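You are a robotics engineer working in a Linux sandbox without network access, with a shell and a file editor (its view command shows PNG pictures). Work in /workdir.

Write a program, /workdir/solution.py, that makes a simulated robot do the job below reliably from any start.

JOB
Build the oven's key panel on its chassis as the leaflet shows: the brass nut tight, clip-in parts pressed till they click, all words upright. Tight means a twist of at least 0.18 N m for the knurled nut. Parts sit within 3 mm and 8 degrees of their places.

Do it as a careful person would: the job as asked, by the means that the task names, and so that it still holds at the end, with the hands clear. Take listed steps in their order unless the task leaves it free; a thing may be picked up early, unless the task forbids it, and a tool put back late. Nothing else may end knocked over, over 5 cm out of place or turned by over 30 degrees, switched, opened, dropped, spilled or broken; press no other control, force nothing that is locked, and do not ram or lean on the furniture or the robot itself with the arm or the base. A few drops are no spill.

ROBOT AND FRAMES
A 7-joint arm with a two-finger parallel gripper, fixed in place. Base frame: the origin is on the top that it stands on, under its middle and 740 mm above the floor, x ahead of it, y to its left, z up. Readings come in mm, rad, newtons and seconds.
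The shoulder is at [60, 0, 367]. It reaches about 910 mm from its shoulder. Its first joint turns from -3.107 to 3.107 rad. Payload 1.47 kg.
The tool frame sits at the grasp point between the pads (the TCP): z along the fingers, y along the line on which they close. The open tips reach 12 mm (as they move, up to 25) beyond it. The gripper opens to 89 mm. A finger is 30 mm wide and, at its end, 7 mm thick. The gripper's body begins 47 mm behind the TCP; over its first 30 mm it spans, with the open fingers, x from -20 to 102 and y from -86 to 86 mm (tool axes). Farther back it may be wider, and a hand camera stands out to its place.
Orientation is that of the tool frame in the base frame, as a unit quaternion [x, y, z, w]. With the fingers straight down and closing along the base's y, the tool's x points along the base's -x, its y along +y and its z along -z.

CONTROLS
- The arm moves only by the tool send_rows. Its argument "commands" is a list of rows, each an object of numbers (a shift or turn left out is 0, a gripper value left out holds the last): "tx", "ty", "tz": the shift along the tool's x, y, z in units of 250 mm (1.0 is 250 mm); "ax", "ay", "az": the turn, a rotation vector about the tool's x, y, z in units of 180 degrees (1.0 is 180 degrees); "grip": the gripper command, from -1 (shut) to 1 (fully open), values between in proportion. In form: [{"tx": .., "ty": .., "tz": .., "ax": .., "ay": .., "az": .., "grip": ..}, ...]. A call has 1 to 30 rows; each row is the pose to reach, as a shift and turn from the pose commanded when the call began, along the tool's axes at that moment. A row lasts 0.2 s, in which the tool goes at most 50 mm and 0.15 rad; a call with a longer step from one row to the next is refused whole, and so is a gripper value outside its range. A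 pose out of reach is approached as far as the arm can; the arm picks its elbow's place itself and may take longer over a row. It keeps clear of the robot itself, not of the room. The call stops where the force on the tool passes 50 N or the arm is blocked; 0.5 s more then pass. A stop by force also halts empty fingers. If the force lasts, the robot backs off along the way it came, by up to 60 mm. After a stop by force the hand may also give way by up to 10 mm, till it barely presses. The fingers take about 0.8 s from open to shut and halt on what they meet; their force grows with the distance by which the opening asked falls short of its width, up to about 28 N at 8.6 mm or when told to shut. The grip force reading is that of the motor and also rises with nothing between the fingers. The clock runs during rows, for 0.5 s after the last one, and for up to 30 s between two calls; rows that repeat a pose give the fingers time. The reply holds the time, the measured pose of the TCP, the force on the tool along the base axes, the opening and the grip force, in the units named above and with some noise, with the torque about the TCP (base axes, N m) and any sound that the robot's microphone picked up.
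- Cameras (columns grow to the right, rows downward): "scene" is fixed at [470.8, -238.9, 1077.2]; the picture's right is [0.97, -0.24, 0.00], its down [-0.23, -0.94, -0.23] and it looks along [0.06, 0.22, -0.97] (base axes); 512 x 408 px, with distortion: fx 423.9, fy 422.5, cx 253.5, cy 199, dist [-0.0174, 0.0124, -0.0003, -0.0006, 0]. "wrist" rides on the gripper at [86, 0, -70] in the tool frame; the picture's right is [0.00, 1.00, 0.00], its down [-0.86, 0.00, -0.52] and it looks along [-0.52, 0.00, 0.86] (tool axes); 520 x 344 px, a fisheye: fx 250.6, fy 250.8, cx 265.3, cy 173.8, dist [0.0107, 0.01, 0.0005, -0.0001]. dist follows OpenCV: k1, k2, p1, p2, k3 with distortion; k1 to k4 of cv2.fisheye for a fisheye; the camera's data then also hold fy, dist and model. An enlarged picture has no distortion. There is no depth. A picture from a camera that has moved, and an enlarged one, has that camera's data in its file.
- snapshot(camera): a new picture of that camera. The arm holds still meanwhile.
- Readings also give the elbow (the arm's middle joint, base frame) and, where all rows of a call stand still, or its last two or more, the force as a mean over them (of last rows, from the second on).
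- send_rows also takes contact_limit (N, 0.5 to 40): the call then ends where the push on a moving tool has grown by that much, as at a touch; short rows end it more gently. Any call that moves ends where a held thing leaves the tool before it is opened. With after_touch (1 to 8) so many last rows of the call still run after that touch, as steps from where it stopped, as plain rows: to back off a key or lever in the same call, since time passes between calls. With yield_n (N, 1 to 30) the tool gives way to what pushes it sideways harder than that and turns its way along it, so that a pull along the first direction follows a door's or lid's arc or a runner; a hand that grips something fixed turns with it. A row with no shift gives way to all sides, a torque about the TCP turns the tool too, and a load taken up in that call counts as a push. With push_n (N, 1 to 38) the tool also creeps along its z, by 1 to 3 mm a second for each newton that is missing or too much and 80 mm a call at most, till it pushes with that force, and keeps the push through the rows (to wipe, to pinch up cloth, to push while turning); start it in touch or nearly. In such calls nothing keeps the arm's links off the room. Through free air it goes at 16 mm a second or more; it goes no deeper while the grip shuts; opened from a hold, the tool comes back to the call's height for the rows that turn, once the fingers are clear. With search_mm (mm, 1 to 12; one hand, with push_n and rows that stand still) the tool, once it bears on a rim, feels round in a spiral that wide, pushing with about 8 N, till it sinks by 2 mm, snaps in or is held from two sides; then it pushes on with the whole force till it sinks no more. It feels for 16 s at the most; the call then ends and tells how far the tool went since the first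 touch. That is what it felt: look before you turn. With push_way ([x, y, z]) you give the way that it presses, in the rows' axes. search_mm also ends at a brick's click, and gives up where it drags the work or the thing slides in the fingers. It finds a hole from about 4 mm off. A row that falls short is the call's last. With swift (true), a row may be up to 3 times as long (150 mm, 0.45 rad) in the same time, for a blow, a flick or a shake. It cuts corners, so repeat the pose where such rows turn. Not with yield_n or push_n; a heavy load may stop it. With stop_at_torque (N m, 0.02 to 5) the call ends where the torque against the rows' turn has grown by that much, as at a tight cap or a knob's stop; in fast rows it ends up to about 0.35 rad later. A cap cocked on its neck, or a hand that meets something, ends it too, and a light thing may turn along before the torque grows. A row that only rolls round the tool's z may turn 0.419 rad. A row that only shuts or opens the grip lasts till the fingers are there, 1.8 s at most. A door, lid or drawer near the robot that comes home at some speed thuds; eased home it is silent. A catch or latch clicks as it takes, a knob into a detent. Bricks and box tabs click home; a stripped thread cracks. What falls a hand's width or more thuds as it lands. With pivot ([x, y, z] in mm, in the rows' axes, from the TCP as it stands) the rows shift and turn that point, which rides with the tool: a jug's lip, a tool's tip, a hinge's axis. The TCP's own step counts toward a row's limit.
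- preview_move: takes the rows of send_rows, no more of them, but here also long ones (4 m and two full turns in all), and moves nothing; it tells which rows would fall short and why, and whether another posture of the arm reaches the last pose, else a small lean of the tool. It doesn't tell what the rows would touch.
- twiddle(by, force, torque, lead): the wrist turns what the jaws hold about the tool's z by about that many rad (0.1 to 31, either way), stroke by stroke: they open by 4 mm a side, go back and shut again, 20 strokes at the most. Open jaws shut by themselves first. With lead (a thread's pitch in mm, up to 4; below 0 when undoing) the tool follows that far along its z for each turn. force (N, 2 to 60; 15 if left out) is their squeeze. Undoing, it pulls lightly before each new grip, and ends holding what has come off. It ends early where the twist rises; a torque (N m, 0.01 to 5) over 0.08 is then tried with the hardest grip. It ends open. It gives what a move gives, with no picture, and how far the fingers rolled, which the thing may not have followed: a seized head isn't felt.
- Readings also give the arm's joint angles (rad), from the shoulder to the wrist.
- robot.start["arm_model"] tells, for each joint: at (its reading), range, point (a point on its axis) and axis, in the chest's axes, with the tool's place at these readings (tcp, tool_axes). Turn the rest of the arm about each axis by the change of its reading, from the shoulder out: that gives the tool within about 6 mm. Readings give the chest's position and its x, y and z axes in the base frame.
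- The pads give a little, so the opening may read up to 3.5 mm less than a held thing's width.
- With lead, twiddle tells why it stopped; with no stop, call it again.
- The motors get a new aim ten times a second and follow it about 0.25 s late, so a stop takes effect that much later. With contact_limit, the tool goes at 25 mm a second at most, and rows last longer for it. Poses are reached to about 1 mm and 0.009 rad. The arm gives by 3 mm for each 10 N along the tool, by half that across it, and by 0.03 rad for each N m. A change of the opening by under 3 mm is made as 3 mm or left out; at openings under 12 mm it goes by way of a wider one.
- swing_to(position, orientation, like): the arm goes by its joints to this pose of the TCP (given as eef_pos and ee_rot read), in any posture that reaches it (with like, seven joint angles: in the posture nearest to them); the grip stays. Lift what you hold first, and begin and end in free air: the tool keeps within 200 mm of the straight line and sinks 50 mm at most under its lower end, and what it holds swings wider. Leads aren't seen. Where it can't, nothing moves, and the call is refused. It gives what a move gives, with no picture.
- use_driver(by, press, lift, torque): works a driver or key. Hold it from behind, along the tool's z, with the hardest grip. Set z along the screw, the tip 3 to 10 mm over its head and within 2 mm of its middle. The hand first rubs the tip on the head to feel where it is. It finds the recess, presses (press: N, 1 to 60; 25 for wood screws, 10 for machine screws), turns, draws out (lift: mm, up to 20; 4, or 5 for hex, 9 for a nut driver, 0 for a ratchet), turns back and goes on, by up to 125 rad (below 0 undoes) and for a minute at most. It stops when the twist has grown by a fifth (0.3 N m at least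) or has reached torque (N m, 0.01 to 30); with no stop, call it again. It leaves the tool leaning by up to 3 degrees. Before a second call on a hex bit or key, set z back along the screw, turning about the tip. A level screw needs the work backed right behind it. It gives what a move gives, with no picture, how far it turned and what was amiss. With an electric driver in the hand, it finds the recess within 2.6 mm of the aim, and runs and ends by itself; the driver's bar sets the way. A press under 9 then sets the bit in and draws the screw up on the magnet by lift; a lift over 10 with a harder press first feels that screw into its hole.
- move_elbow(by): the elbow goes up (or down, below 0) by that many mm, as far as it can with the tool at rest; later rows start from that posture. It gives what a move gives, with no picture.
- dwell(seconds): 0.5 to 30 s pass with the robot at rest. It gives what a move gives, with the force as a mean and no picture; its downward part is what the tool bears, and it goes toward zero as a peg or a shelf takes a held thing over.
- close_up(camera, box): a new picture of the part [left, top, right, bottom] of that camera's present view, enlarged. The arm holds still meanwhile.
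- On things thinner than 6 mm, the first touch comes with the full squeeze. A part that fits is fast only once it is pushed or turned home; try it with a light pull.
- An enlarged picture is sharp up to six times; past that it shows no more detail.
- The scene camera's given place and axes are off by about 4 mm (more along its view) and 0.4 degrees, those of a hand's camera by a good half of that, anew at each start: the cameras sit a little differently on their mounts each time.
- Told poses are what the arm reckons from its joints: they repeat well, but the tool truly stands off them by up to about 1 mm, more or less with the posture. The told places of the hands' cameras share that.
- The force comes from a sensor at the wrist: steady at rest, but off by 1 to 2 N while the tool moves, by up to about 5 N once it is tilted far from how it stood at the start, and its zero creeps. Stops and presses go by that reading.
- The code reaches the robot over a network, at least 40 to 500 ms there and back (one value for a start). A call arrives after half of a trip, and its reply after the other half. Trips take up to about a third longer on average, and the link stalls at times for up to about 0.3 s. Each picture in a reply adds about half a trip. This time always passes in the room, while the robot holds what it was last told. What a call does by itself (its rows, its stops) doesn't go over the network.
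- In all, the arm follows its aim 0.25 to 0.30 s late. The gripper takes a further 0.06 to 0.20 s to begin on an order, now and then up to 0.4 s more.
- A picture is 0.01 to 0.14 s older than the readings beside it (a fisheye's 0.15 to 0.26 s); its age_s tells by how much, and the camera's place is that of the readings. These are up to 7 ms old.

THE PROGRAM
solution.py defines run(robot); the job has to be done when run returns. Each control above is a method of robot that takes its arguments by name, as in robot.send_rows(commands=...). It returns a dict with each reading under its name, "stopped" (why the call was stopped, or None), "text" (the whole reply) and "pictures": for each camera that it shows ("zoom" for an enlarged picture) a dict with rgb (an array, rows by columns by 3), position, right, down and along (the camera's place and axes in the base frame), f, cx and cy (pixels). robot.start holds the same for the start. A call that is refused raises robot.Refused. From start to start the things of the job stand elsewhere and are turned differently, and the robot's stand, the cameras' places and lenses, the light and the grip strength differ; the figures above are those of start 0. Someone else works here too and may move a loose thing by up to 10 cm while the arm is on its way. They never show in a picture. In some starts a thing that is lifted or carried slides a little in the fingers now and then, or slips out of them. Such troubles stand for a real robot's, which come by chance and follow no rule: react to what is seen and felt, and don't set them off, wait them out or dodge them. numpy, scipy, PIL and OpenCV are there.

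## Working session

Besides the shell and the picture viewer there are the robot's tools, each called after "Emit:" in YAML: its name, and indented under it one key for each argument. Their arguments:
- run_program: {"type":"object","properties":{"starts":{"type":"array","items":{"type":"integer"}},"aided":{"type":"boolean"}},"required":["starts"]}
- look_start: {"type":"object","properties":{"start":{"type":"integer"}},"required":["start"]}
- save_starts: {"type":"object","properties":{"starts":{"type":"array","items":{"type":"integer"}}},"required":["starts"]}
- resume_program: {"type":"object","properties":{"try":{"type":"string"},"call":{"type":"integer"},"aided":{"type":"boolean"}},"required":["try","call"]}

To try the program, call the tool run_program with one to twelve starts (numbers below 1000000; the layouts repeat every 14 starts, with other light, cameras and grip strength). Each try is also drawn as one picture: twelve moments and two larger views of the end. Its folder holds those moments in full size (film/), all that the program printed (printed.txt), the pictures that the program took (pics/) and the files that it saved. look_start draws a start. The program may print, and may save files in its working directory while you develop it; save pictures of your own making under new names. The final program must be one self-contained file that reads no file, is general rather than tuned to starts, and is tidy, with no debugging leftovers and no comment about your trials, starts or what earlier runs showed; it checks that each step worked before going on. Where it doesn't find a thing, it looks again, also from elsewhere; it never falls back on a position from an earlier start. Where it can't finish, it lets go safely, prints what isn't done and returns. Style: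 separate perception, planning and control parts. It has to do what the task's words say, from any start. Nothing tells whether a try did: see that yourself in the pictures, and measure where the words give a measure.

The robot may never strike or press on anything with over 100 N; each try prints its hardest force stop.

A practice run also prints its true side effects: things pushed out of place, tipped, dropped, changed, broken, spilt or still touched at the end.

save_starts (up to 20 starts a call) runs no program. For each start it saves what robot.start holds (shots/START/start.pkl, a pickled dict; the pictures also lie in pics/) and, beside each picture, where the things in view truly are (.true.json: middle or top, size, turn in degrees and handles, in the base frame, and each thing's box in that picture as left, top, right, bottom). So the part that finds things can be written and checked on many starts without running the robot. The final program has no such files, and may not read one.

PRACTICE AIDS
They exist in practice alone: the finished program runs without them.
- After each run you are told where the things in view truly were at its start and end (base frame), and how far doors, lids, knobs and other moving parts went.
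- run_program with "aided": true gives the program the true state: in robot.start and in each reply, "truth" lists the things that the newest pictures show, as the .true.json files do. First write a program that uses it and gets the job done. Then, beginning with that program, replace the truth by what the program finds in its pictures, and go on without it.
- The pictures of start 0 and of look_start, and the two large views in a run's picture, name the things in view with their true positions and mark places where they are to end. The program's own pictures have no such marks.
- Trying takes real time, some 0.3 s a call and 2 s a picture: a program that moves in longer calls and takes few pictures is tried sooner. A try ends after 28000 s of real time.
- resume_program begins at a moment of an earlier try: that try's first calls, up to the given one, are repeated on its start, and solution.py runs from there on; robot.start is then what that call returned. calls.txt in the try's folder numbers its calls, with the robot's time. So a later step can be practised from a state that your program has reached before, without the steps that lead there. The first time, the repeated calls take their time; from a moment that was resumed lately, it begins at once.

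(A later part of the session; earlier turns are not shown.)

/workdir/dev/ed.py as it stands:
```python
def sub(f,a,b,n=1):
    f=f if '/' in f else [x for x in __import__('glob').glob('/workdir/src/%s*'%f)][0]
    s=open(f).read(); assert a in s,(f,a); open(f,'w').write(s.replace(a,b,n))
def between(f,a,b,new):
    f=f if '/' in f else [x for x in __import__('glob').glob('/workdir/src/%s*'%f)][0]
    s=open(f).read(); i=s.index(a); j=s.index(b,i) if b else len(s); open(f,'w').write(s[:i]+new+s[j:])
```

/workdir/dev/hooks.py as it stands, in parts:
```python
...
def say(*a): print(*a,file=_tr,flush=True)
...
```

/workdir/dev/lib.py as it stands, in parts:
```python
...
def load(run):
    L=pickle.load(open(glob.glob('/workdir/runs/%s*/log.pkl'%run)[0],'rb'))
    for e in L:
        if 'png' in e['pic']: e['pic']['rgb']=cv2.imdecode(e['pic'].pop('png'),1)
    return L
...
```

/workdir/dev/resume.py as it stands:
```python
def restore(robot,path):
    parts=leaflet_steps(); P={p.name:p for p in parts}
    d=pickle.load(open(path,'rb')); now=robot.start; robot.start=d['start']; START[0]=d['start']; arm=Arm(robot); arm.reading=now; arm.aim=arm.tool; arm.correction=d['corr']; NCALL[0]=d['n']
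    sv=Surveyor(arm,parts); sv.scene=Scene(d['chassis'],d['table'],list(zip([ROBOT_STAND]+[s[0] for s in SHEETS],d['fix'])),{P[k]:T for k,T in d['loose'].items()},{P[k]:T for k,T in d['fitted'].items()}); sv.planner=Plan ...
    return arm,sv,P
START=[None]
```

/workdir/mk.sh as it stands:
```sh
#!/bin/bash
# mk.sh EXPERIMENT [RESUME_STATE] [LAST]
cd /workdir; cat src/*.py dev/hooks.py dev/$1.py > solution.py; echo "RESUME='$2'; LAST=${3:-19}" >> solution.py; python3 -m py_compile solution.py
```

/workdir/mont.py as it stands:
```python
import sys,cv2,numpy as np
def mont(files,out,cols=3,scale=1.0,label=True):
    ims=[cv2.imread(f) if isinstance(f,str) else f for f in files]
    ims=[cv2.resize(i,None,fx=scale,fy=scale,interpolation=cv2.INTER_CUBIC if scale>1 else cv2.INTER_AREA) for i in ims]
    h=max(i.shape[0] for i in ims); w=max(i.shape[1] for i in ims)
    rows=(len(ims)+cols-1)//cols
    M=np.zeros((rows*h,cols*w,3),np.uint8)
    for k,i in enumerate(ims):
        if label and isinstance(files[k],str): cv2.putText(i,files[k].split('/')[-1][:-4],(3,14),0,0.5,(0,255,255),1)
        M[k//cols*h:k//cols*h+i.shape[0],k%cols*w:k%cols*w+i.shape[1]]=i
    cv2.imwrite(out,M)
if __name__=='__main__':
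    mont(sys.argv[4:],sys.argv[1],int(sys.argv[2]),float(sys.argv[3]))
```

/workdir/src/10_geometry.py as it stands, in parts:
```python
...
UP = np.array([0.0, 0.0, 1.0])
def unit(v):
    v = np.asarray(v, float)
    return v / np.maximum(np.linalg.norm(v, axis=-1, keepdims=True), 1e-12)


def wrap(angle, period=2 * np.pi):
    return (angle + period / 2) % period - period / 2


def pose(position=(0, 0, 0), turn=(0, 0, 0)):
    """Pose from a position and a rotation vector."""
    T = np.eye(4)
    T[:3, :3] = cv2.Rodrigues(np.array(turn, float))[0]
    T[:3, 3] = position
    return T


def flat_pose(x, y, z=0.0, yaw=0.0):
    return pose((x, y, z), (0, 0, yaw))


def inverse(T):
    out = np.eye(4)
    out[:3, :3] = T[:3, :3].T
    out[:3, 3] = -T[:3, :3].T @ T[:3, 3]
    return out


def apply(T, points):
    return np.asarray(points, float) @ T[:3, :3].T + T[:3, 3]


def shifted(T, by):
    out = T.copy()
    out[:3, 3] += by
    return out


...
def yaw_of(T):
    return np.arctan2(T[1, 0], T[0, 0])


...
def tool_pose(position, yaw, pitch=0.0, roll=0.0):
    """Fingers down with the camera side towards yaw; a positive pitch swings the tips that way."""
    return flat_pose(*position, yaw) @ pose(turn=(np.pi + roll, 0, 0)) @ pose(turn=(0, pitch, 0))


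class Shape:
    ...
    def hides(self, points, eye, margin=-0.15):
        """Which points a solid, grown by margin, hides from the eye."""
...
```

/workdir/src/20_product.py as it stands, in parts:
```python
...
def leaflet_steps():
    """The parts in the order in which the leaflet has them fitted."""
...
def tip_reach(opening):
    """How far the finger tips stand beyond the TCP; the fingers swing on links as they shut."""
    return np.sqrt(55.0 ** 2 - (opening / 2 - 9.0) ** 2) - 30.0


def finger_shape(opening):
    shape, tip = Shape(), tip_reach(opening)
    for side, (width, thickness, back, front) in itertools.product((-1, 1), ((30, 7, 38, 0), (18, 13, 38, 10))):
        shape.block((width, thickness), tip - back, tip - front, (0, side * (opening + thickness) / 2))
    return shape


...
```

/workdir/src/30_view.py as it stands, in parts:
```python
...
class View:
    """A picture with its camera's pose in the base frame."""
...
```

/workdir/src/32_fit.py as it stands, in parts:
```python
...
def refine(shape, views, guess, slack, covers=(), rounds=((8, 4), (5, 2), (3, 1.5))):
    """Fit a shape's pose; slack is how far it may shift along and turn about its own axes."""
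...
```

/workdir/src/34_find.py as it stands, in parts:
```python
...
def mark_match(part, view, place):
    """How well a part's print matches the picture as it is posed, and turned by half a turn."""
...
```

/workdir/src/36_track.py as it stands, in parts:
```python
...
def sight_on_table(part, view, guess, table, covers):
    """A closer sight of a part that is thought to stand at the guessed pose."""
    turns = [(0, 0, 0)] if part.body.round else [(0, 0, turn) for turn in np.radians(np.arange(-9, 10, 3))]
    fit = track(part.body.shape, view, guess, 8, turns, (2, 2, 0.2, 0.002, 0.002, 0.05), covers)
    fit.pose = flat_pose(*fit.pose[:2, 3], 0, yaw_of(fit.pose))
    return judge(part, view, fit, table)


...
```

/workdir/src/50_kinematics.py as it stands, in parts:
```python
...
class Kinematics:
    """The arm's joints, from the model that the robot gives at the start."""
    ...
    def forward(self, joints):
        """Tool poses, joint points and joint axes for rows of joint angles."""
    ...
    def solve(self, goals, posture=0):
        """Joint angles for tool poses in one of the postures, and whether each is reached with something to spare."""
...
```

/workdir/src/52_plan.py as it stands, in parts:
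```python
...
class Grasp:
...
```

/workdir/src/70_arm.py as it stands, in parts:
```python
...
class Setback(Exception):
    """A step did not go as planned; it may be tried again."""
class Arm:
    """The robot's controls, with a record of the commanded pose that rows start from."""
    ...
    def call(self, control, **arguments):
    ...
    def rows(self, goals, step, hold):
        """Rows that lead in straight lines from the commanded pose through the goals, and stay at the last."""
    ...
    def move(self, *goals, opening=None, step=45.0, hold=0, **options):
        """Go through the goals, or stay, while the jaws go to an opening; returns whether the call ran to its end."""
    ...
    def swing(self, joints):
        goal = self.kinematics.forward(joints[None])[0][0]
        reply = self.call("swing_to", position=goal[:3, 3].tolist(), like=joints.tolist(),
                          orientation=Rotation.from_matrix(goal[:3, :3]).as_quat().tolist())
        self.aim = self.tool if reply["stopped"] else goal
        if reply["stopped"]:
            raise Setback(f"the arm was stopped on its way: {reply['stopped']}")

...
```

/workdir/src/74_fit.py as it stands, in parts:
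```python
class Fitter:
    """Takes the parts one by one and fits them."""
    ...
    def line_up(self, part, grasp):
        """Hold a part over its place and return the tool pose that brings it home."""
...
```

View /workdir/v/a.png

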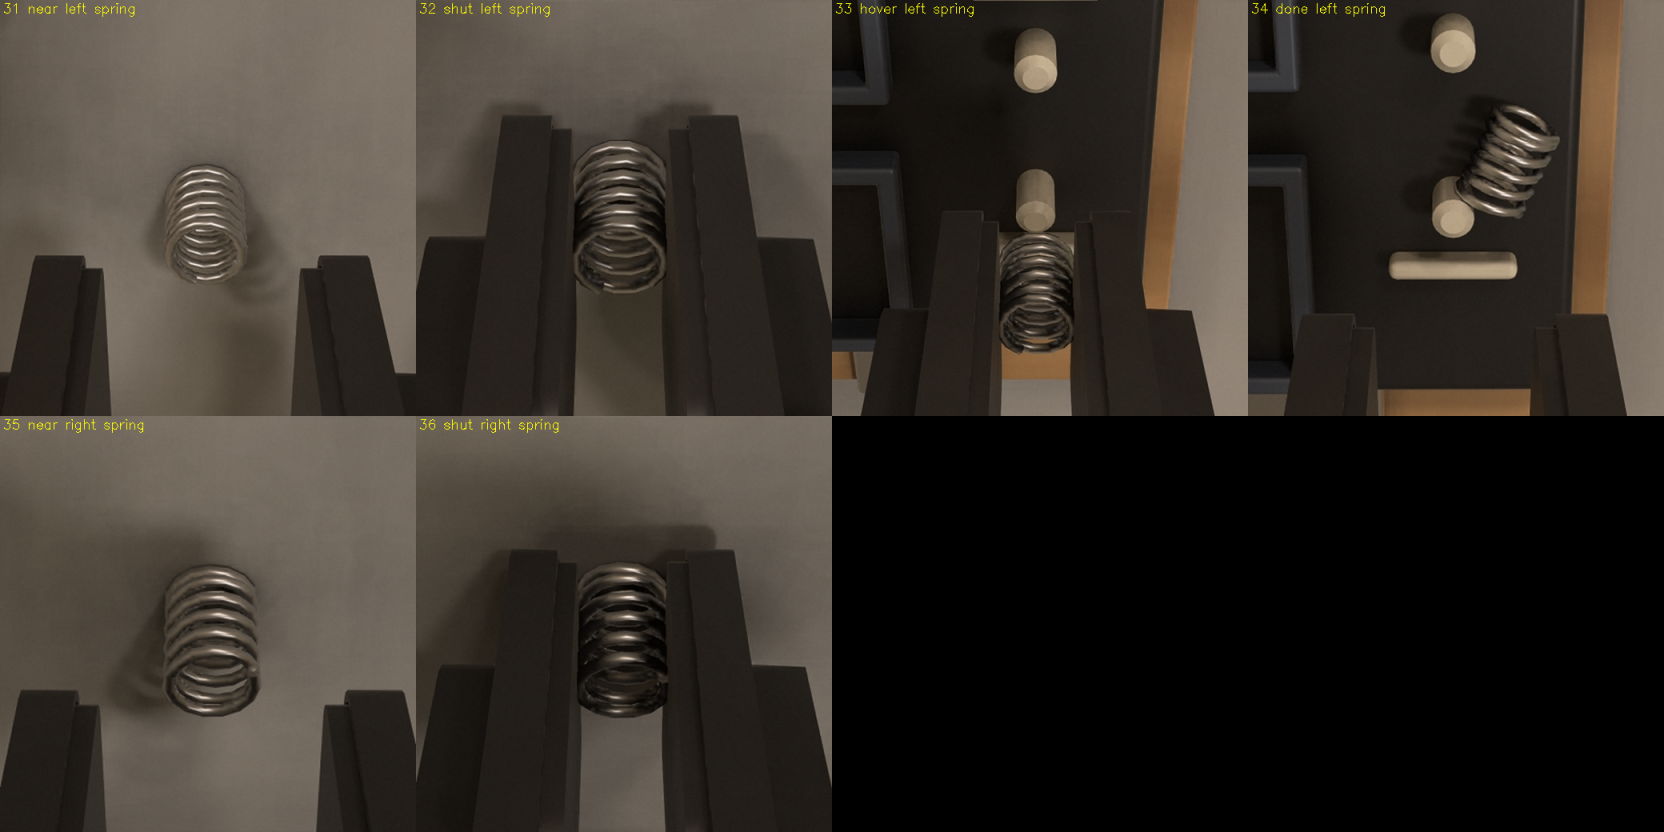

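```bash
cd /workdir; python3 - <<'E'
exec(open('dev/ed.py').read())
between('70','    def swing(self, joints):','    def camera_at','''    def swing(self, joints):
        """Go by the joints, in a straight line; in shorter legs where the robot refuses the whole way."""
        for _ in range(10):
            start = self.joints
            for share in (1.0, 0.5, 0.25, 0.7, 0.35, 0.12):
                leg = start + share * (joints - start)
                goal = self.kinematics.forward(leg[None])[0][0]
                try:
                    reply = self.call("swing_to", position=goal[:3, 3].tolist(), like=leg.tolist(),
                                      orientation=Rotation.from_matrix(goal[:3, :3]).as_quat().tolist())
                except Setback:
                    continue
                self.aim = self.tool if reply["stopped"] else goal
                if reply["stopped"]:
                    raise Setback(f"the arm was stopped on its way: {reply['stopped']}")
                if share == 1.0:
                    return
                break
            else:
                path = self.kinematics.forward(np.linspace(start, start + 0.25 * (joints - start), 5))[0]
                self.move(*path[1:], step=25)
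        raise Setback("the arm found no way there")

''')
E
cat > dev/e9.py <<'E'
exec(open('/workdir/dev/resume.py').read())
def run(robot):
    arm,sv,P=restore(robot,'/workdir/runs/014_start18/state1.pkl'); VERB[0]=False
    part=P['switch board']; f=Fitter(arm,sv)
    L=pickle.load(open('/workdir/runs/014_start18/log.pkl','rb')); e=L[-1]
    place=e['guess']; hold=inverse(place)@e['tool']
    if abs(yaw_of(hold))>1: hold=flat_pose(0,0,0,np.pi)@hold
    hold[1,3]=0; say(hold)
    g=Grasp(place,hold,(47,47),57,True,0); del sv.scene.loose[part]
    home=f.line_up(part,g); tool=home@g.hold
    H=lambda tag: say('%-16s'%tag,arm.tool[:3,3]-tool[:3,3],arm.force,arm.reading['ft_torque'],arm.heard,arm.reading['stopped'] or '')
    arm.move(shifted(tool,(part.body.entry+5)*UP),shifted(tool,-6*UP),step=2,contact_limit=4); H('touch')
    arm.move(hold=3); H('stay')
    out=unit(np.r_[tool[:2,3]-(60,0),0]); 
    def way(a): return (tool[:3,:3].T@unit(-UP-a*out)).tolist()
    arm.move(hold=6,push_n=8,push_way=way(0.3)); H('push 8 a.3')
    arm.move(hold=3); H('stay')
    arm.move(hold=6,push_n=20,push_way=way(0.3)); H('push 20 a.3')
    arm.move(hold=3); H('stay')
    base=arm.aim=arm.tool
    for d in ((0,0,3),(0,0,1.5),(1,0,1.5),(-1,0,1.5),(0,0,1.5),(0,1,1.5),(0,-1,1.5),(0,0,1.5),(0,0,3),(0,0,0),(0,0,4),(0,0,6)):
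        goal=shifted(base,d); arm.call('send_rows',commands=arm.rows([goal],5,4)); arm.aim=goal; H(str(d))
    arm.move(opening=52); H('open')
    arm.move(shifted(tool,25*UP)); arm.move(opening=0); H('shut')
    tool=shifted(home@tool_pose((0,0,8.5+tip_reach(0)),0),(0,0,0))
    for a in (0,0.2,0.4):
        arm.move(shifted(tool,8*UP),shifted(tool,-6*UP),step=2,contact_limit=4); H('touch')
        for F in (12,24,36):
            arm.move(hold=6,push_n=F,push_way=way(a)); H('push %d a%.1f'%(F,a))
        arm.move(hold=3); H('stay')
        arm.move(shifted(arm.aim,20*UP),step=5,hold=2); H('up20')
        arm.move(shifted(tool,15*UP),hold=2); H('back')
    print(open('trace.txt').read())
E
./mk.sh e9
```

```text
(no output)
```

Emit:
resume_program:
  try: "014_start18"
  call: 85

```text
start 18: the program ran to its end; ended at 205 s after 51 calls; force stops 0; side effects: none; picture: runs/016_start18/film.png
truly, at the start (base frame, mm): scale ring middle [305.0, -63.0, 4.0], turned -76.0 degrees; coil spring middle [408.0, 120.0, 7.0], turned 35.0 degrees; coil spring middle [277.0, -158.0, 7.0], turned -96.0 degrees; display board middle [323.0, 122.0, 8.0], turned -83.0 degrees; display cover middle [375.0, 16.0, 10.0], turned 179.0 degrees; switch board middle [177.0, 184.0, 6.0], turned -130.0 degrees; key frame middle [220.0, 39.0, 9.0], turned 97.0 degrees; thaw key cap middle [771.0, 2.0, 8.0], turned 77.0 degrees; power key cap middle [772.0, 57.0, 8.0], turned -110.0 degrees; timer key cap middle [847.0, 3.0, 8.0], turned -72.0 degrees; minus key cap middle [741.0, 163.0, 8.0], turned -131.0 degrees; plate key cap middle [800.0, -138.0, 8.0], turned -73.0 degrees; plus key cap middle [673.0, -152.0, 8.0], turned -141.0 degrees; round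 beeper middle [599.0, -62.0, 7.0], turned -109.0 degrees; knurled nut middle [583.0, 196.0, 5.0], turned -146.0 degrees; timer knob middle [680.0, -38.0, 11.0], turned 68.0 degrees
truly, at the end (base frame, mm): scale ring middle [305.0, -63.0, 4.0], turned -76.0 degrees; coil spring middle [408.0, 120.0, 7.0], turned 35.0 degrees; coil spring middle [277.0, -158.0, 7.0], turned -96.0 degrees; display board middle [323.0, 122.0, 8.0], turned -83.0 degrees; display cover middle [375.0, 16.0, 10.0], turned 179.0 degrees; switch board middle [500.0, 47.0, 30.0], turned 0.0 degrees; key frame middle [220.0, 39.0, 9.0], turned 97.0 degrees; thaw key cap middle [771.0, 2.0, 8.0], turned 77.0 degrees; power key cap middle [772.0, 57.0, 8.0], turned -110.0 degrees; timer key cap middle [847.0, 3.0, 8.0], turned -72.0 degrees; minus key cap middle [741.0, 163.0, 8.0], turned -131.0 degrees; plate key cap middle [800.0, -138.0, 8.0], turned -73.0 degrees; plus key cap middle [673.0, -152.0, 8.0], turned -141.0 degrees; round beeper middle [466.0, -1.0, 31.0], turned -124.0 degrees; knurled nut middle [583.0, 196.0, 5.0], turned -146.0 degrees; timer knob middle [680.0, -38.0, 11.0], turned 68.0 degrees
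.01 -0.01 -0.56] [0.25 0.46 7.54] [-0.01, 0.05, -0.04] ['snap'] 
open             [-1.01 -0.01 -0.66] [-0.35 -0.13  0.58] [0.04, -0.02, -0.01] ['snap'] 
shut             [-2.71 -0.61 21.14] [-0.23 -0.05  0.59] [0.01, -0.06, -0.02] ['snap'] 
touch            [-0.09 -0.16 -1.03] [ 0.  -0.5  0.9] [0.09, -0.01, -0.01] ['snap'] stopped in row 11: the force on the tool changed by as much as was asked; the commanded pose now lies on the row's line, as far along as the tool got
push 12 a0.0     [ 0.01 -0.16 -1.33] [-4.91 -0.94 11.67] [0.05, 0.1, 0.0] ['snap'] 
push 24 a0.0     [ 0.11 -0.16 -1.43] [-9.9  -1.5  23.04] [0.05, 0.19, -0.01] ['snap'] 
push 36 a0.0     [ 0.21 -0.16 -1.73] [-15.38  -2.13  35.63] [0.04, 0.34, 0.0] ['snap'] 
stay             [ 0.31 -0.16 -1.73] [-16.2   -2.2   37.79] [0.05, 0.33, 0.0] ['snap'] 
up20             [-0.09 -0.26  4.07] [-0.25 -0.22  0.79] [0.01, -0.01, -0.01] ['snap'] 
back             [ 0.11  0.54 14.57] [-0.45 -0.19  0.57] [0.08, -0.05, 0.0] ['snap'] 
touch            [ 0.41  0.24 -1.13] [-0.8 -0.3  1.5] [0.04, -0.03, 0.0] ['snap'] stopped in row 11: the force on the tool changed by as much as was asked; the commanded pose now lies on the row's line, as far along as the tool got
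push 12 a0.2     [ 0.51  0.24 -1.43] [-2.84 -0.63 11.74] [0.04, 0.04, 0.0] ['snap'] 
push 24 a0.2     [ 0.51  0.24 -1.63] [-7.05 -0.74 24.86] [0.03, 0.21, -0.01] ['snap'] 
push 36 a0.2     [ 0.41  0.54 -1.63] [-10.86  -1.56  37.54] [0.02, 0.31, 0.01] ['snap'] 
stay             [ 0.41  0.54 -1.63] [-10.66  -1.65  37.95] [0.0, 0.31, 0.01] ['snap'] 
up20             [-3.89  0.24  0.87] [-0.31 -0.38  0.69] [0.08, -0.04, -0.01] ['snap'] 
back             [ 0.11 -0.16 14.37] [-0.41 -0.38  0.77] [0.07, -0.06, 0.0] ['snap'] 
touch            [ 1.01 -0.06 -1.33] [-0.4 -0.4  1.4] [0.05, -0.02, 0.0] ['snap'] stopped in row 11: the force on the tool changed by as much as was asked; the commanded pose now lies on the row's line, as far along as the tool got
push 12 a0.4     [ 0.91 -0.16 -1.53] [-1.32 -0.16 11.72] [0.04, 0.1, 0.0] ['snap'] 
push 24 a0.4     [ 0.81 -0.16 -1.73] [-4.11 -0.37 25.9 ] [0.04, 0.22, 0.0] ['snap'] 
push 36 a0.4     [ 0.81 -0.16 -1.83] [-6.02 -0.59 39.7 ] [0.03, 0.44, -0.01] ['snap'] 
stay             [ 0.81 -0.16 -1.83] [-6.28 -0.25 40.91] [0.03, 0.44, -0.01] ['snap'] 
up20             [-6.99 -0.86 -1.13] [ 0.95 -0.16  2.77] [-0.01, -0.02, 0.0] ['snap'] 
back             [-0.89 -0.16 13.87] [-0.25 -0.21  0.62] [0.02, 0.0, -0.01] ['snap']
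```

```bash
cd /workdir; head -28 runs/016_start18/trace.txt | cut -c1-150
```

```text
[[ 1.    0.    0.    0.46]
 [ 0.   -1.    0.    0.  ]
 [ 0.   -0.   -1.   25.6 ]
 [ 0.    0.    0.    1.  ]]
  hand 0.72 0.81 [0.42 0.22 0.71] [ 0.14 -0.19  0.19]
  hand 0.76 0.81 [0.68 0.22 1.01] [ 0.15 -0.37  0.21]
  base 0.84 0.17 [-0.22 -0.12  0.12]
touch            [ 0.39 -0.21  3.54] [-0.6 -0.6  0.9] [0.04, -0.01, -0.01] [] stopped in row 10: the force on the tool changed by as much as was asked
stay             [ 0.49 -0.01  3.64] [-0.57 -0.45  0.69] [0.02, -0.03, -0.01] [] 
push 8 a.3       [0.29 0.09 3.34] [-3.39 -0.81  8.46] [-0.07, -0.14, -0.05] [] 
stay             [0.19 0.09 3.34] [-3.55 -0.97  8.97] [-0.07, -0.16, -0.04] [] 
push 20 a.3      [-0.91 -0.01 -0.46] [-5.33 -0.27 19.57] [-0.08, 0.27, -0.01] ['snap'] 
stay             [-0.91 -0.01 -0.56] [-5.8  -0.22 22.36] [-0.06, 0.23, -0.04] ['snap'] 
(0, 0, 3)        [-0.91 -0.01 -0.56] [-2.56  0.11 14.98] [-0.04, 0.18, -0.05] ['snap'] 
(0, 0, 1.5)      [-0.91 -0.01 -0.56] [-3.75 -0.02 17.43] [-0.06, 0.2, -0.05] ['snap'] 
(1, 0, 1.5)      [-0.91 -0.01 -0.56] [-5.36 -0.74 18.42] [-0.05, 0.13, -0.03] ['snap'] 
(-1, 0, 1.5)     [-1.01 -0.01 -0.56] [-1.36 -0.4  16.07] [-0.08, 0.31, -0.05] ['snap'] 
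(0, 0, 1.5)      [-1.01 -0.01 -0.56] [-3.97 -0.01 17.5 ] [-0.04, 0.15, -0.04] ['snap'] 
(0, 1, 1.5)      [-1.01 -0.01 -0.56] [-3.12 -1.22 17.04] [-0.05, 0.14, -0.01] ['snap'] 
(0, -1, 1.5)     [-1.01 -0.11 -0.56] [-3.31  1.77 16.98] [-0.08, 0.15, -0.08] ['snap'] 
(0, 0, 1.5)      [-1.01 -0.01 -0.56] [-4.02  0.06 17.48] [-0.04, 0.12, -0.04] ['snap'] 
(0, 0, 3)        [-1.01 -0.01 -0.56] [-2.97  0.11 15.02] [-0.02, 0.11, -0.04] ['snap'] 
(0, 0, 0)        [-1.01 -0.01 -0.56] [-6.23 -0.27 22.45] [-0.06, 0.15, -0.03] ['snap'] 
(0, 0, 4)        [-1.01 -0.01 -0.56] [-1.94  0.23 12.55] [-0.01, 0.06, -0.03] ['snap'] 
(0, 0, 6)        [-1.01 -0.01 -0.56] [0.25 0.46 7.54] [-0.01, 0.05, -0.04] ['snap'] 
open             [-1.01 -0.01 -0.66] [-0.35 -0.13  0.58] [0.04, -0.02, -0.01] ['snap'] 
shut             [-2.71 -0.61 21.14] [-0.23 -0.05  0.59] [0.01, -0.06, -0.02] ['snap'] 
touch            [-0.09 -0.16 -1.03] [ 0.  -0.5  0.9] [0.09, -0.01, -0.01] ['snap'] stopped in row 11: the force on the tool changed by as much as was
```

```bash
cd /workdir
cat > dev/t17.py <<'E'
exec(open('/workdir/dev/lib.py').read())
P={p.name:p for p in leaflet_steps()}
def settled(hold):
    hold=flat_pose(0,0,0,-wrap(np.arctan2(hold[1,1],hold[0,1]),np.pi/2))@hold
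    return hold@pose((0,inverse(hold)[1,3],0))
def slide(body,before,after,place,opening,tool):
    eye=before.pose[:3,3]; middle=apply(place,(0,0,body.size[2]/2)); along=unit(middle-eye)
    plane=pose(middle); plane[:3,:3]=np.c_[tool[:3,1],np.cross(along,tool[:3,1]),along]
    half=body.size[1]/2+1; xs=np.arange(-half,half,0.2); ys=np.arange(-body.size[0]/2-body.size[2]/2-8,body.size[0]/2+body.size[2]/2+8,0.2)
    x,y=np.meshgrid(xs,ys); far=eye+2*(apply(plane,np.c_[x.ravel(),y.ravel(),0*x.ravel()])-eye)
    hid=lambda shape,T,m: shape.hides(apply(inverse(T),far),apply(inverse(T),eye),m).reshape(x.shape)
    mask=hid(body.solid,place,0.5)&~hid(finger_shape(opening),tool,0.8)
    maps=[]
    for v in (before,after):
        flat,shown=v.flat(v.pose@inverse(before.pose)@plane,xs,ys,v.shade)
        slope=np.linalg.norm(ndimage.gaussian_filter(flat,(1.2,2.5,0),order=(1,0,0)),axis=2)
        maps.append(slope/(slope+0.08))
    rows,cols=np.nonzero(mask); ks=np.arange(-35,36)
    sc=np.array([np.corrcoef(maps[0][rows,cols],maps[1][np.clip(rows+k,0,len(ys)-1),cols])[0,1] for k in ks])
    return ks*0.2,sc
for run in ('014_start26','014_start15','014_start20','014_start27','014_start16','014_start18'):
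    L=load(run); print(run)
    for i,e in enumerate(L):
        if e['tag'].startswith('hover'):
            part=P[e['tag'][6:]]; n,s=L[i-2],L[i-1]; V=lambda e:View(e['pic'],e['corr'])
            table=pickle.load(open('runs/%s/state0.pkl'%run,'rb'))['table']
            si=sight_on_table(part,V(n),n['guess'],table,[(finger_shape(n['o']),n['tool'])]); place=si.pose
            if part.body.round: place=flat_pose(*place[:3,3],yaw_of(s['tool']))
            raw=inverse(place)@s['tool']; hold=settled(raw); held=e['tool']@inverse(hold)
            f=refine(part.body.shape,[V(e)],held,(0.7,0.7,0.02,0.004,0.002,0.004),[(finger_shape(e['o']),e['tool'])])
            d=inverse(e['tool'])[:3,:3]@(f.pose[:3,3]-held[:3,3])
            t,sc=slide(part.body,V(s),V(e),s['tool']@inverse(hold),s['o'],s['tool']); k=sc.argmax()
            print('  %-14s centring %5.2f  hover-near dx %5.2f dy %5.2f (%.2f)  slide %5.1f c %.2f next %.2f'%(part.name,inverse(raw)[1,3],d[0],d[1],f.score,t[k],sc[k],sc[np.abs(t-t[k])>1].max()), np.round(mark_match(part,V(n),place),2) if part.mark is not None else '')
E
python3 dev/t17.py
```

```text
014_start26
  beeper         centring -0.20  hover-near dx -0.59 dy -0.03 (0.71)  slide   0.0 c 0.66 next 0.31 
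  switch board   centring -0.07  hover-near dx  0.06 dy -0.58 (0.71)  slide   0.0 c 0.77 next 0.30 
  display board  centring -0.46  hover-near dx  0.24 dy -0.07 (0.60)  slide   0.0 c 0.87 next 0.24 [0.93 0.03]
  scale ring     centring -0.26  hover-near dx -0.40 dy -0.01 (0.55)  slide   0.0 c 0.84 next 0.31 
  left spring    centring  0.06  hover-near dx  0.19 dy  0.23 (0.49)  slide   0.0 c 0.42 next 0.30 
  right spring   centring  0.22  hover-near dx -0.25 dy  0.25 (0.57)  slide   0.0 c 0.37 next 0.20 
  knurled nut    centring -0.46  hover-near dx -0.31 dy -0.03 (0.62)  slide   0.0 c 0.77 next 0.24 
  key frame      centring  0.15  hover-near dx  0.12 dy -0.27 (0.68)  slide   0.0 c 0.62 next 0.20 
  display cover  centring -0.13  hover-near dx -0.28 dy -0.15 (0.60)  slide   0.0 c 0.61 next 0.26 
  blue cap       centring  0.27  hover-near dx  0.38 dy -0.00 (0.56)  slide   0.0 c 0.76 next 0.14 [0.9  0.89]
  orange cap     centring -0.05  hover-near dx -0.63 dy  0.00 (0.46)  slide   0.0 c 0.83 next 0.27 [0.85 0.85]
  yellow cap     centring  0.12  hover-near dx -0.66 dy -0.00 (0.73)  slide   0.0 c 0.88 next 0.23 [0.87 0.88]
  white cap      centring  0.15  hover-near dx -0.67 dy -0.00 (0.71)  slide   0.0 c 0.85 next 0.19 [0.91 0.91]
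  purple cap     centring  0.07  hover-near dx -0.26 dy -0.00 (0.56)  slide   0.0 c 0.84 next 0.30 [0.9  0.89]
  black cap      centring -0.22  hover-near dx -0.34 dy  0.00 (0.58)  slide   0.0 c 0.78 next 0.16 [0.93 0.93]
  START key      centring -0.00  hover-near dx -0.38 dy -0.17 (0.67)  slide   0.0 c 0.81 next 0.39 [0.89 0.42]
  STOP key       centring  0.21  hover-near dx  0.56 dy -0.09 (0.76)  slide   0.0 c 0.88 next 0.32 [0.9  0.36]
  OPEN key       centring -0.68  hover-near dx -0.03 dy -0.01 (0.58)  slide   0.0 c 0.75 next 0.33 [0.88 0.38]
  timer knob     centring -0.02  hover-near dx  0.53 dy -0.28 (0.35)  slide   0.0 c 0.48 next 0.19 
014_start15
  beeper         centring -0.22  hover-near dx  0.43 dy  0.01 (0.51)  slide   0.0 c 0.69 next 0.25 
  switch board   centring  0.06  hover-near dx  0.22 dy  0.42 (0.74)  slide   0.0 c 0.73 next 0.30 
  display board  centring  0.30  hover-near dx  0.45 dy  0.17 (0.60)  slide   0.0 c 0.84 next 0.28 [0.95 0.05]
  scale ring     centring -0.01  hover-near dx  0.09 dy -0.06 (0.50)  slide   0.0 c 0.87 next 0.35 
  left spring    centring  0.34  hover-near dx -0.18 dy  0.43 (0.53)  slide   0.0 c 0.35 next 0.17 
  right spring   centring  0.16  hover-near dx -0.30 dy -0.18 (0.59)  slide   0.0 c 0.35 next 0.24 
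  knurled nut    centring  0.30  hover-near dx -0.34 dy  0.12 (0.58)  slide   0.0 c 0.76 next 0.25 
014_start20
  beeper         centring  0.09  hover-near dx -0.19 dy  0.27 (0.66)  slide   0.0 c 0.71 next 0.31 
  switch board   centring -0.28  hover-near dx -0.74 dy  0.45 (0.59)  slide   0.0 c 0.74 next 0.29 
  display board  centring -0.23  hover-near dx  0.14 dy  0.49 (0.62)  slide   0.0 c 0.80 next 0.22 [0.91 0.06]
  scale ring     centring  0.00  hover-near dx -0.66 dy -0.24 (0.53)  slide   0.0 c 0.86 next 0.29 
  left spring    centring -0.20  hover-near dx -0.09 dy -0.04 (0.54)  slide  -2.0 c 0.20 next 0.19 
014_start27
  beeper         centring -0.14  hover-near dx  0.16 dy  0.37 (0.66)  slide   0.0 c 0.77 next 0.31 
  switch board   centring  0.21  hover-near dx -0.02 dy  0.46 (0.70)  slide   0.0 c 0.73 next 0.31 
  display board  centring  0.05  hover-near dx  0.20 dy  0.24 (0.65)  slide   0.0 c 0.84 next 0.26 [0.9  0.04]
  scale ring     centring -0.33  hover-near dx -0.36 dy  0.23 (0.51)  slide   0.0 c 0.90 next 0.34 
  left spring    centring  0.13  hover-near dx -0.18 dy  0.06 (0.50)  slide   0.0 c 0.46 next 0.32 
014_start16
  beeper         centring  0.11  hover-near dx -0.34 dy -0.39 (0.68)  slide   0.0 c 0.76 next 0.27 
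014_start18
  beeper         centring -0.03  hover-near dx -0.80 dy  0.01 (0.64)  slide   0.0 c 0.70 next 0.36 
```

```bash
cd /workdir; cat > /tmp/a.py <<'E'
exec(open('/workdir/dev/lib.py').read())
d=pickle.load(open('runs/014_start18/state1.pkl','rb')); kin=Kinematics(d['start'])
def V(r,z=52):
    j=kin.solve(tool_pose((60+r,0,z),0))[0]; T,p,a=kin.forward(j); tip=T[0,:3,3]-20*UP
    return np.cross(a[0],tip-p[0])[[1,3,5]][:,[0,2]]
v=V(442); A=np.array([v[:,0]**2,v[:,0]*v[:,1],v[:,1]**2]); print(v)
c=np.linalg.solve(A,[0.645,0.276,0.526]); print(c*1e6)
for r in (350,380,410,442,470,500,540):
    v=V(r); C=(v.T*c)@v; print(r,'ratio %.2f a %.2f K %.2f'%(C[0,1]/C[0,0],C[0,1]/C[1,1],1/C[1,1]))
E
python3 /tmp/a.py; cat dev/t9.py; python3 - <<'E'
import json,glob
for s in range(14):
    f=glob.glob('/workdir/shots/%d/pics/*scene*.true.json'%s)
    if f:
        d=json.load(open(f[0])); print(s,[t['name'] for t in (d if isinstance(d,list) else d['things'])][:3], end='; ')
E
grep -h chassis runs/014*/trace.txt
```

```text
[[-335.   -442.1 ]
 [-567.97 -256.74]
 [-266.78  -76.08]]
[ 4.03 -6.98 34.34]
350 ratio 0.75 a 0.81 K 2.48
380 ratio 0.62 a 0.69 K 2.27
410 ratio 0.51 a 0.60 K 2.09
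442 ratio 0.43 a 0.52 K 1.90
470 ratio 0.37 a 0.47 K 1.75
500 ratio 0.33 a 0.43 K 1.61
540 ratio 0.29 a 0.40 K 1.44
exec(open('/workdir/dev/lib.py').read())
import time
NAMES={'scale ring':'scale ring','spring0':'left spring','spring1':'right spring','display board':'display board','display cover':'display cover','switch board':'switch board','key frame':'key frame','thaw key cap':'blue cap','power key cap':'orange cap','timer key cap':'yellow cap','minus key cap':'white cap','plate key cap':'purple cap','plus key cap':'black cap','round beeper':'beeper','knurled nut':'knurled nut','timer knob':'timer knob','stop key cap':'STOP key','start key cap':'START key'}
start=pickle.load(open(glob.glob('/workdir/shots/*/start.pkl')[0],'rb')); K=Kinematics(start)
parts=leaflet_steps(); P={p.name:p for p in parts}; SC=pickle.load(open('/workdir/dev/scenes.pkl','rb'))
for d,(C,S) in list(SC.items())[1:]:
    if len(sys.argv)>1 and not re.search(sys.argv[1],d): continue
    A=load(d)[0]['all']; sc=Scene(C,None,[(ROBOT_STAND,np.eye(4))]+[(s[0],T) for s,T in zip(SHEETS,S)])
    for k,v in A.items(): sc.loose[P[NAMES[k]]]=flat_pose(*v['centre'][:2],0,np.radians(v['yaw']))
    pl=Planner(K,sc); j=K.solve(tool_pose((500,0,200),0))[0][0]; t=time.time(); msg=[]
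    for p in parts:
        if p not in sc.loose: msg.append('-'+p.name); continue
        g=pl.grasp(p,j)
        if g is None: msg.append('NONE '+p.name)
        else:
            r=pl.route(j,g.joints,g.opening,sc.things())
            if r is None or len(r)>1: msg.append('route %s %s'%(p.name,None if r is None else len(r)))
            if g.widths[0]!=g.widths[1]: msg.append('askew %s'%np.array(g.widths))
            if abs(abs(g.joints[2])-.7)<1e-6: msg.append('elbow '+p.name)
            if g.cost>16 or g.direct and g.cost>6:
                s='%s[%s c%.0f p%.0f room %.1f]'%(p.name,'D' if g.direct else 'R',g.cost,np.degrees(np.arcsin(g.tool[2,0])),pl.hand_room(g.tool,g.opening,sc.things(p)))
                if not g.direct and pl.rest_place(p,g) is None: s+=' NOREST'
                msg.append(s)
        del sc.loose[p]; sc.fitted[p]=sc.seat(p); j=K.solve(backed(sc.seat(p)@hold_on(p.body,0,0,0,p.body.tips),STANDOFF))[0][0]
    print(d[-7:],'%.0fs'%(time.time()-t),'; '.join(m for m in msg if m!='-OPEN key'))
0 ['scale ring', 'coil spring', 'coil spring']; 1 ['scale ring', 'coil spring', 'coil spring']; 2 ['scale ring', 'coil spring', 'coil spring']; 3 ['scale ring', 'coil spring', 'coil spring']; 4 ['scale ring', 'coil spring', 'coil spring']; 5 ['scale ring', 'coil spring', 'coil spring']; 6 ['scale ring', 'coil spring', 'coil spring']; 7 ['scale ring', 'coil spring', 'coil spring']; 8 ['scale ring', 'coil spring', 'coil spring']; 9 ['scale ring', 'coil spring', 'coil spring']; 11 ['scale ring', 'coil spring', 'coil spring']; 12 ['scale ring', 'coil spring', 'coil spring']; 13 ['scale ring', 'coil spring', 'coil spring']; corr [0.5  1.3  4.16] [ 0.19 -0.09 -0.09] chassis [450.74 113.83  24.  ] [ 0.11 -0.01  0.05]
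corr [-0.09  3.17 -3.96] [ 0.21 -0.19  0.01] chassis [500.73  63.71  24.  ] [ 0.01 -0.07  0.01]
corr [ 1.15  0.59 -2.83] [ 0.03 -0.15 -0.  ] chassis [500.22  12.88  24.  ] [ 0.07  0.04 -0.11]
corr [ 2.5  -0.58  3.9 ] [-0.04  0.03  0.08] chassis [500.95 112.88  24.  ] [ 0.04 -0.16 -0.01]
corr [-0.39  3.26 -0.45] [ 0.1  -0.13 -0.14] chassis [499.89 113.68  24.  ] [0.1  0.04 0.05]
corr [-0.45  0.29  0.06] [-0.08 -0.    0.  ] chassis [549.91  62.23  24.  ] [ 0.03 -0.02 -0.11]
```

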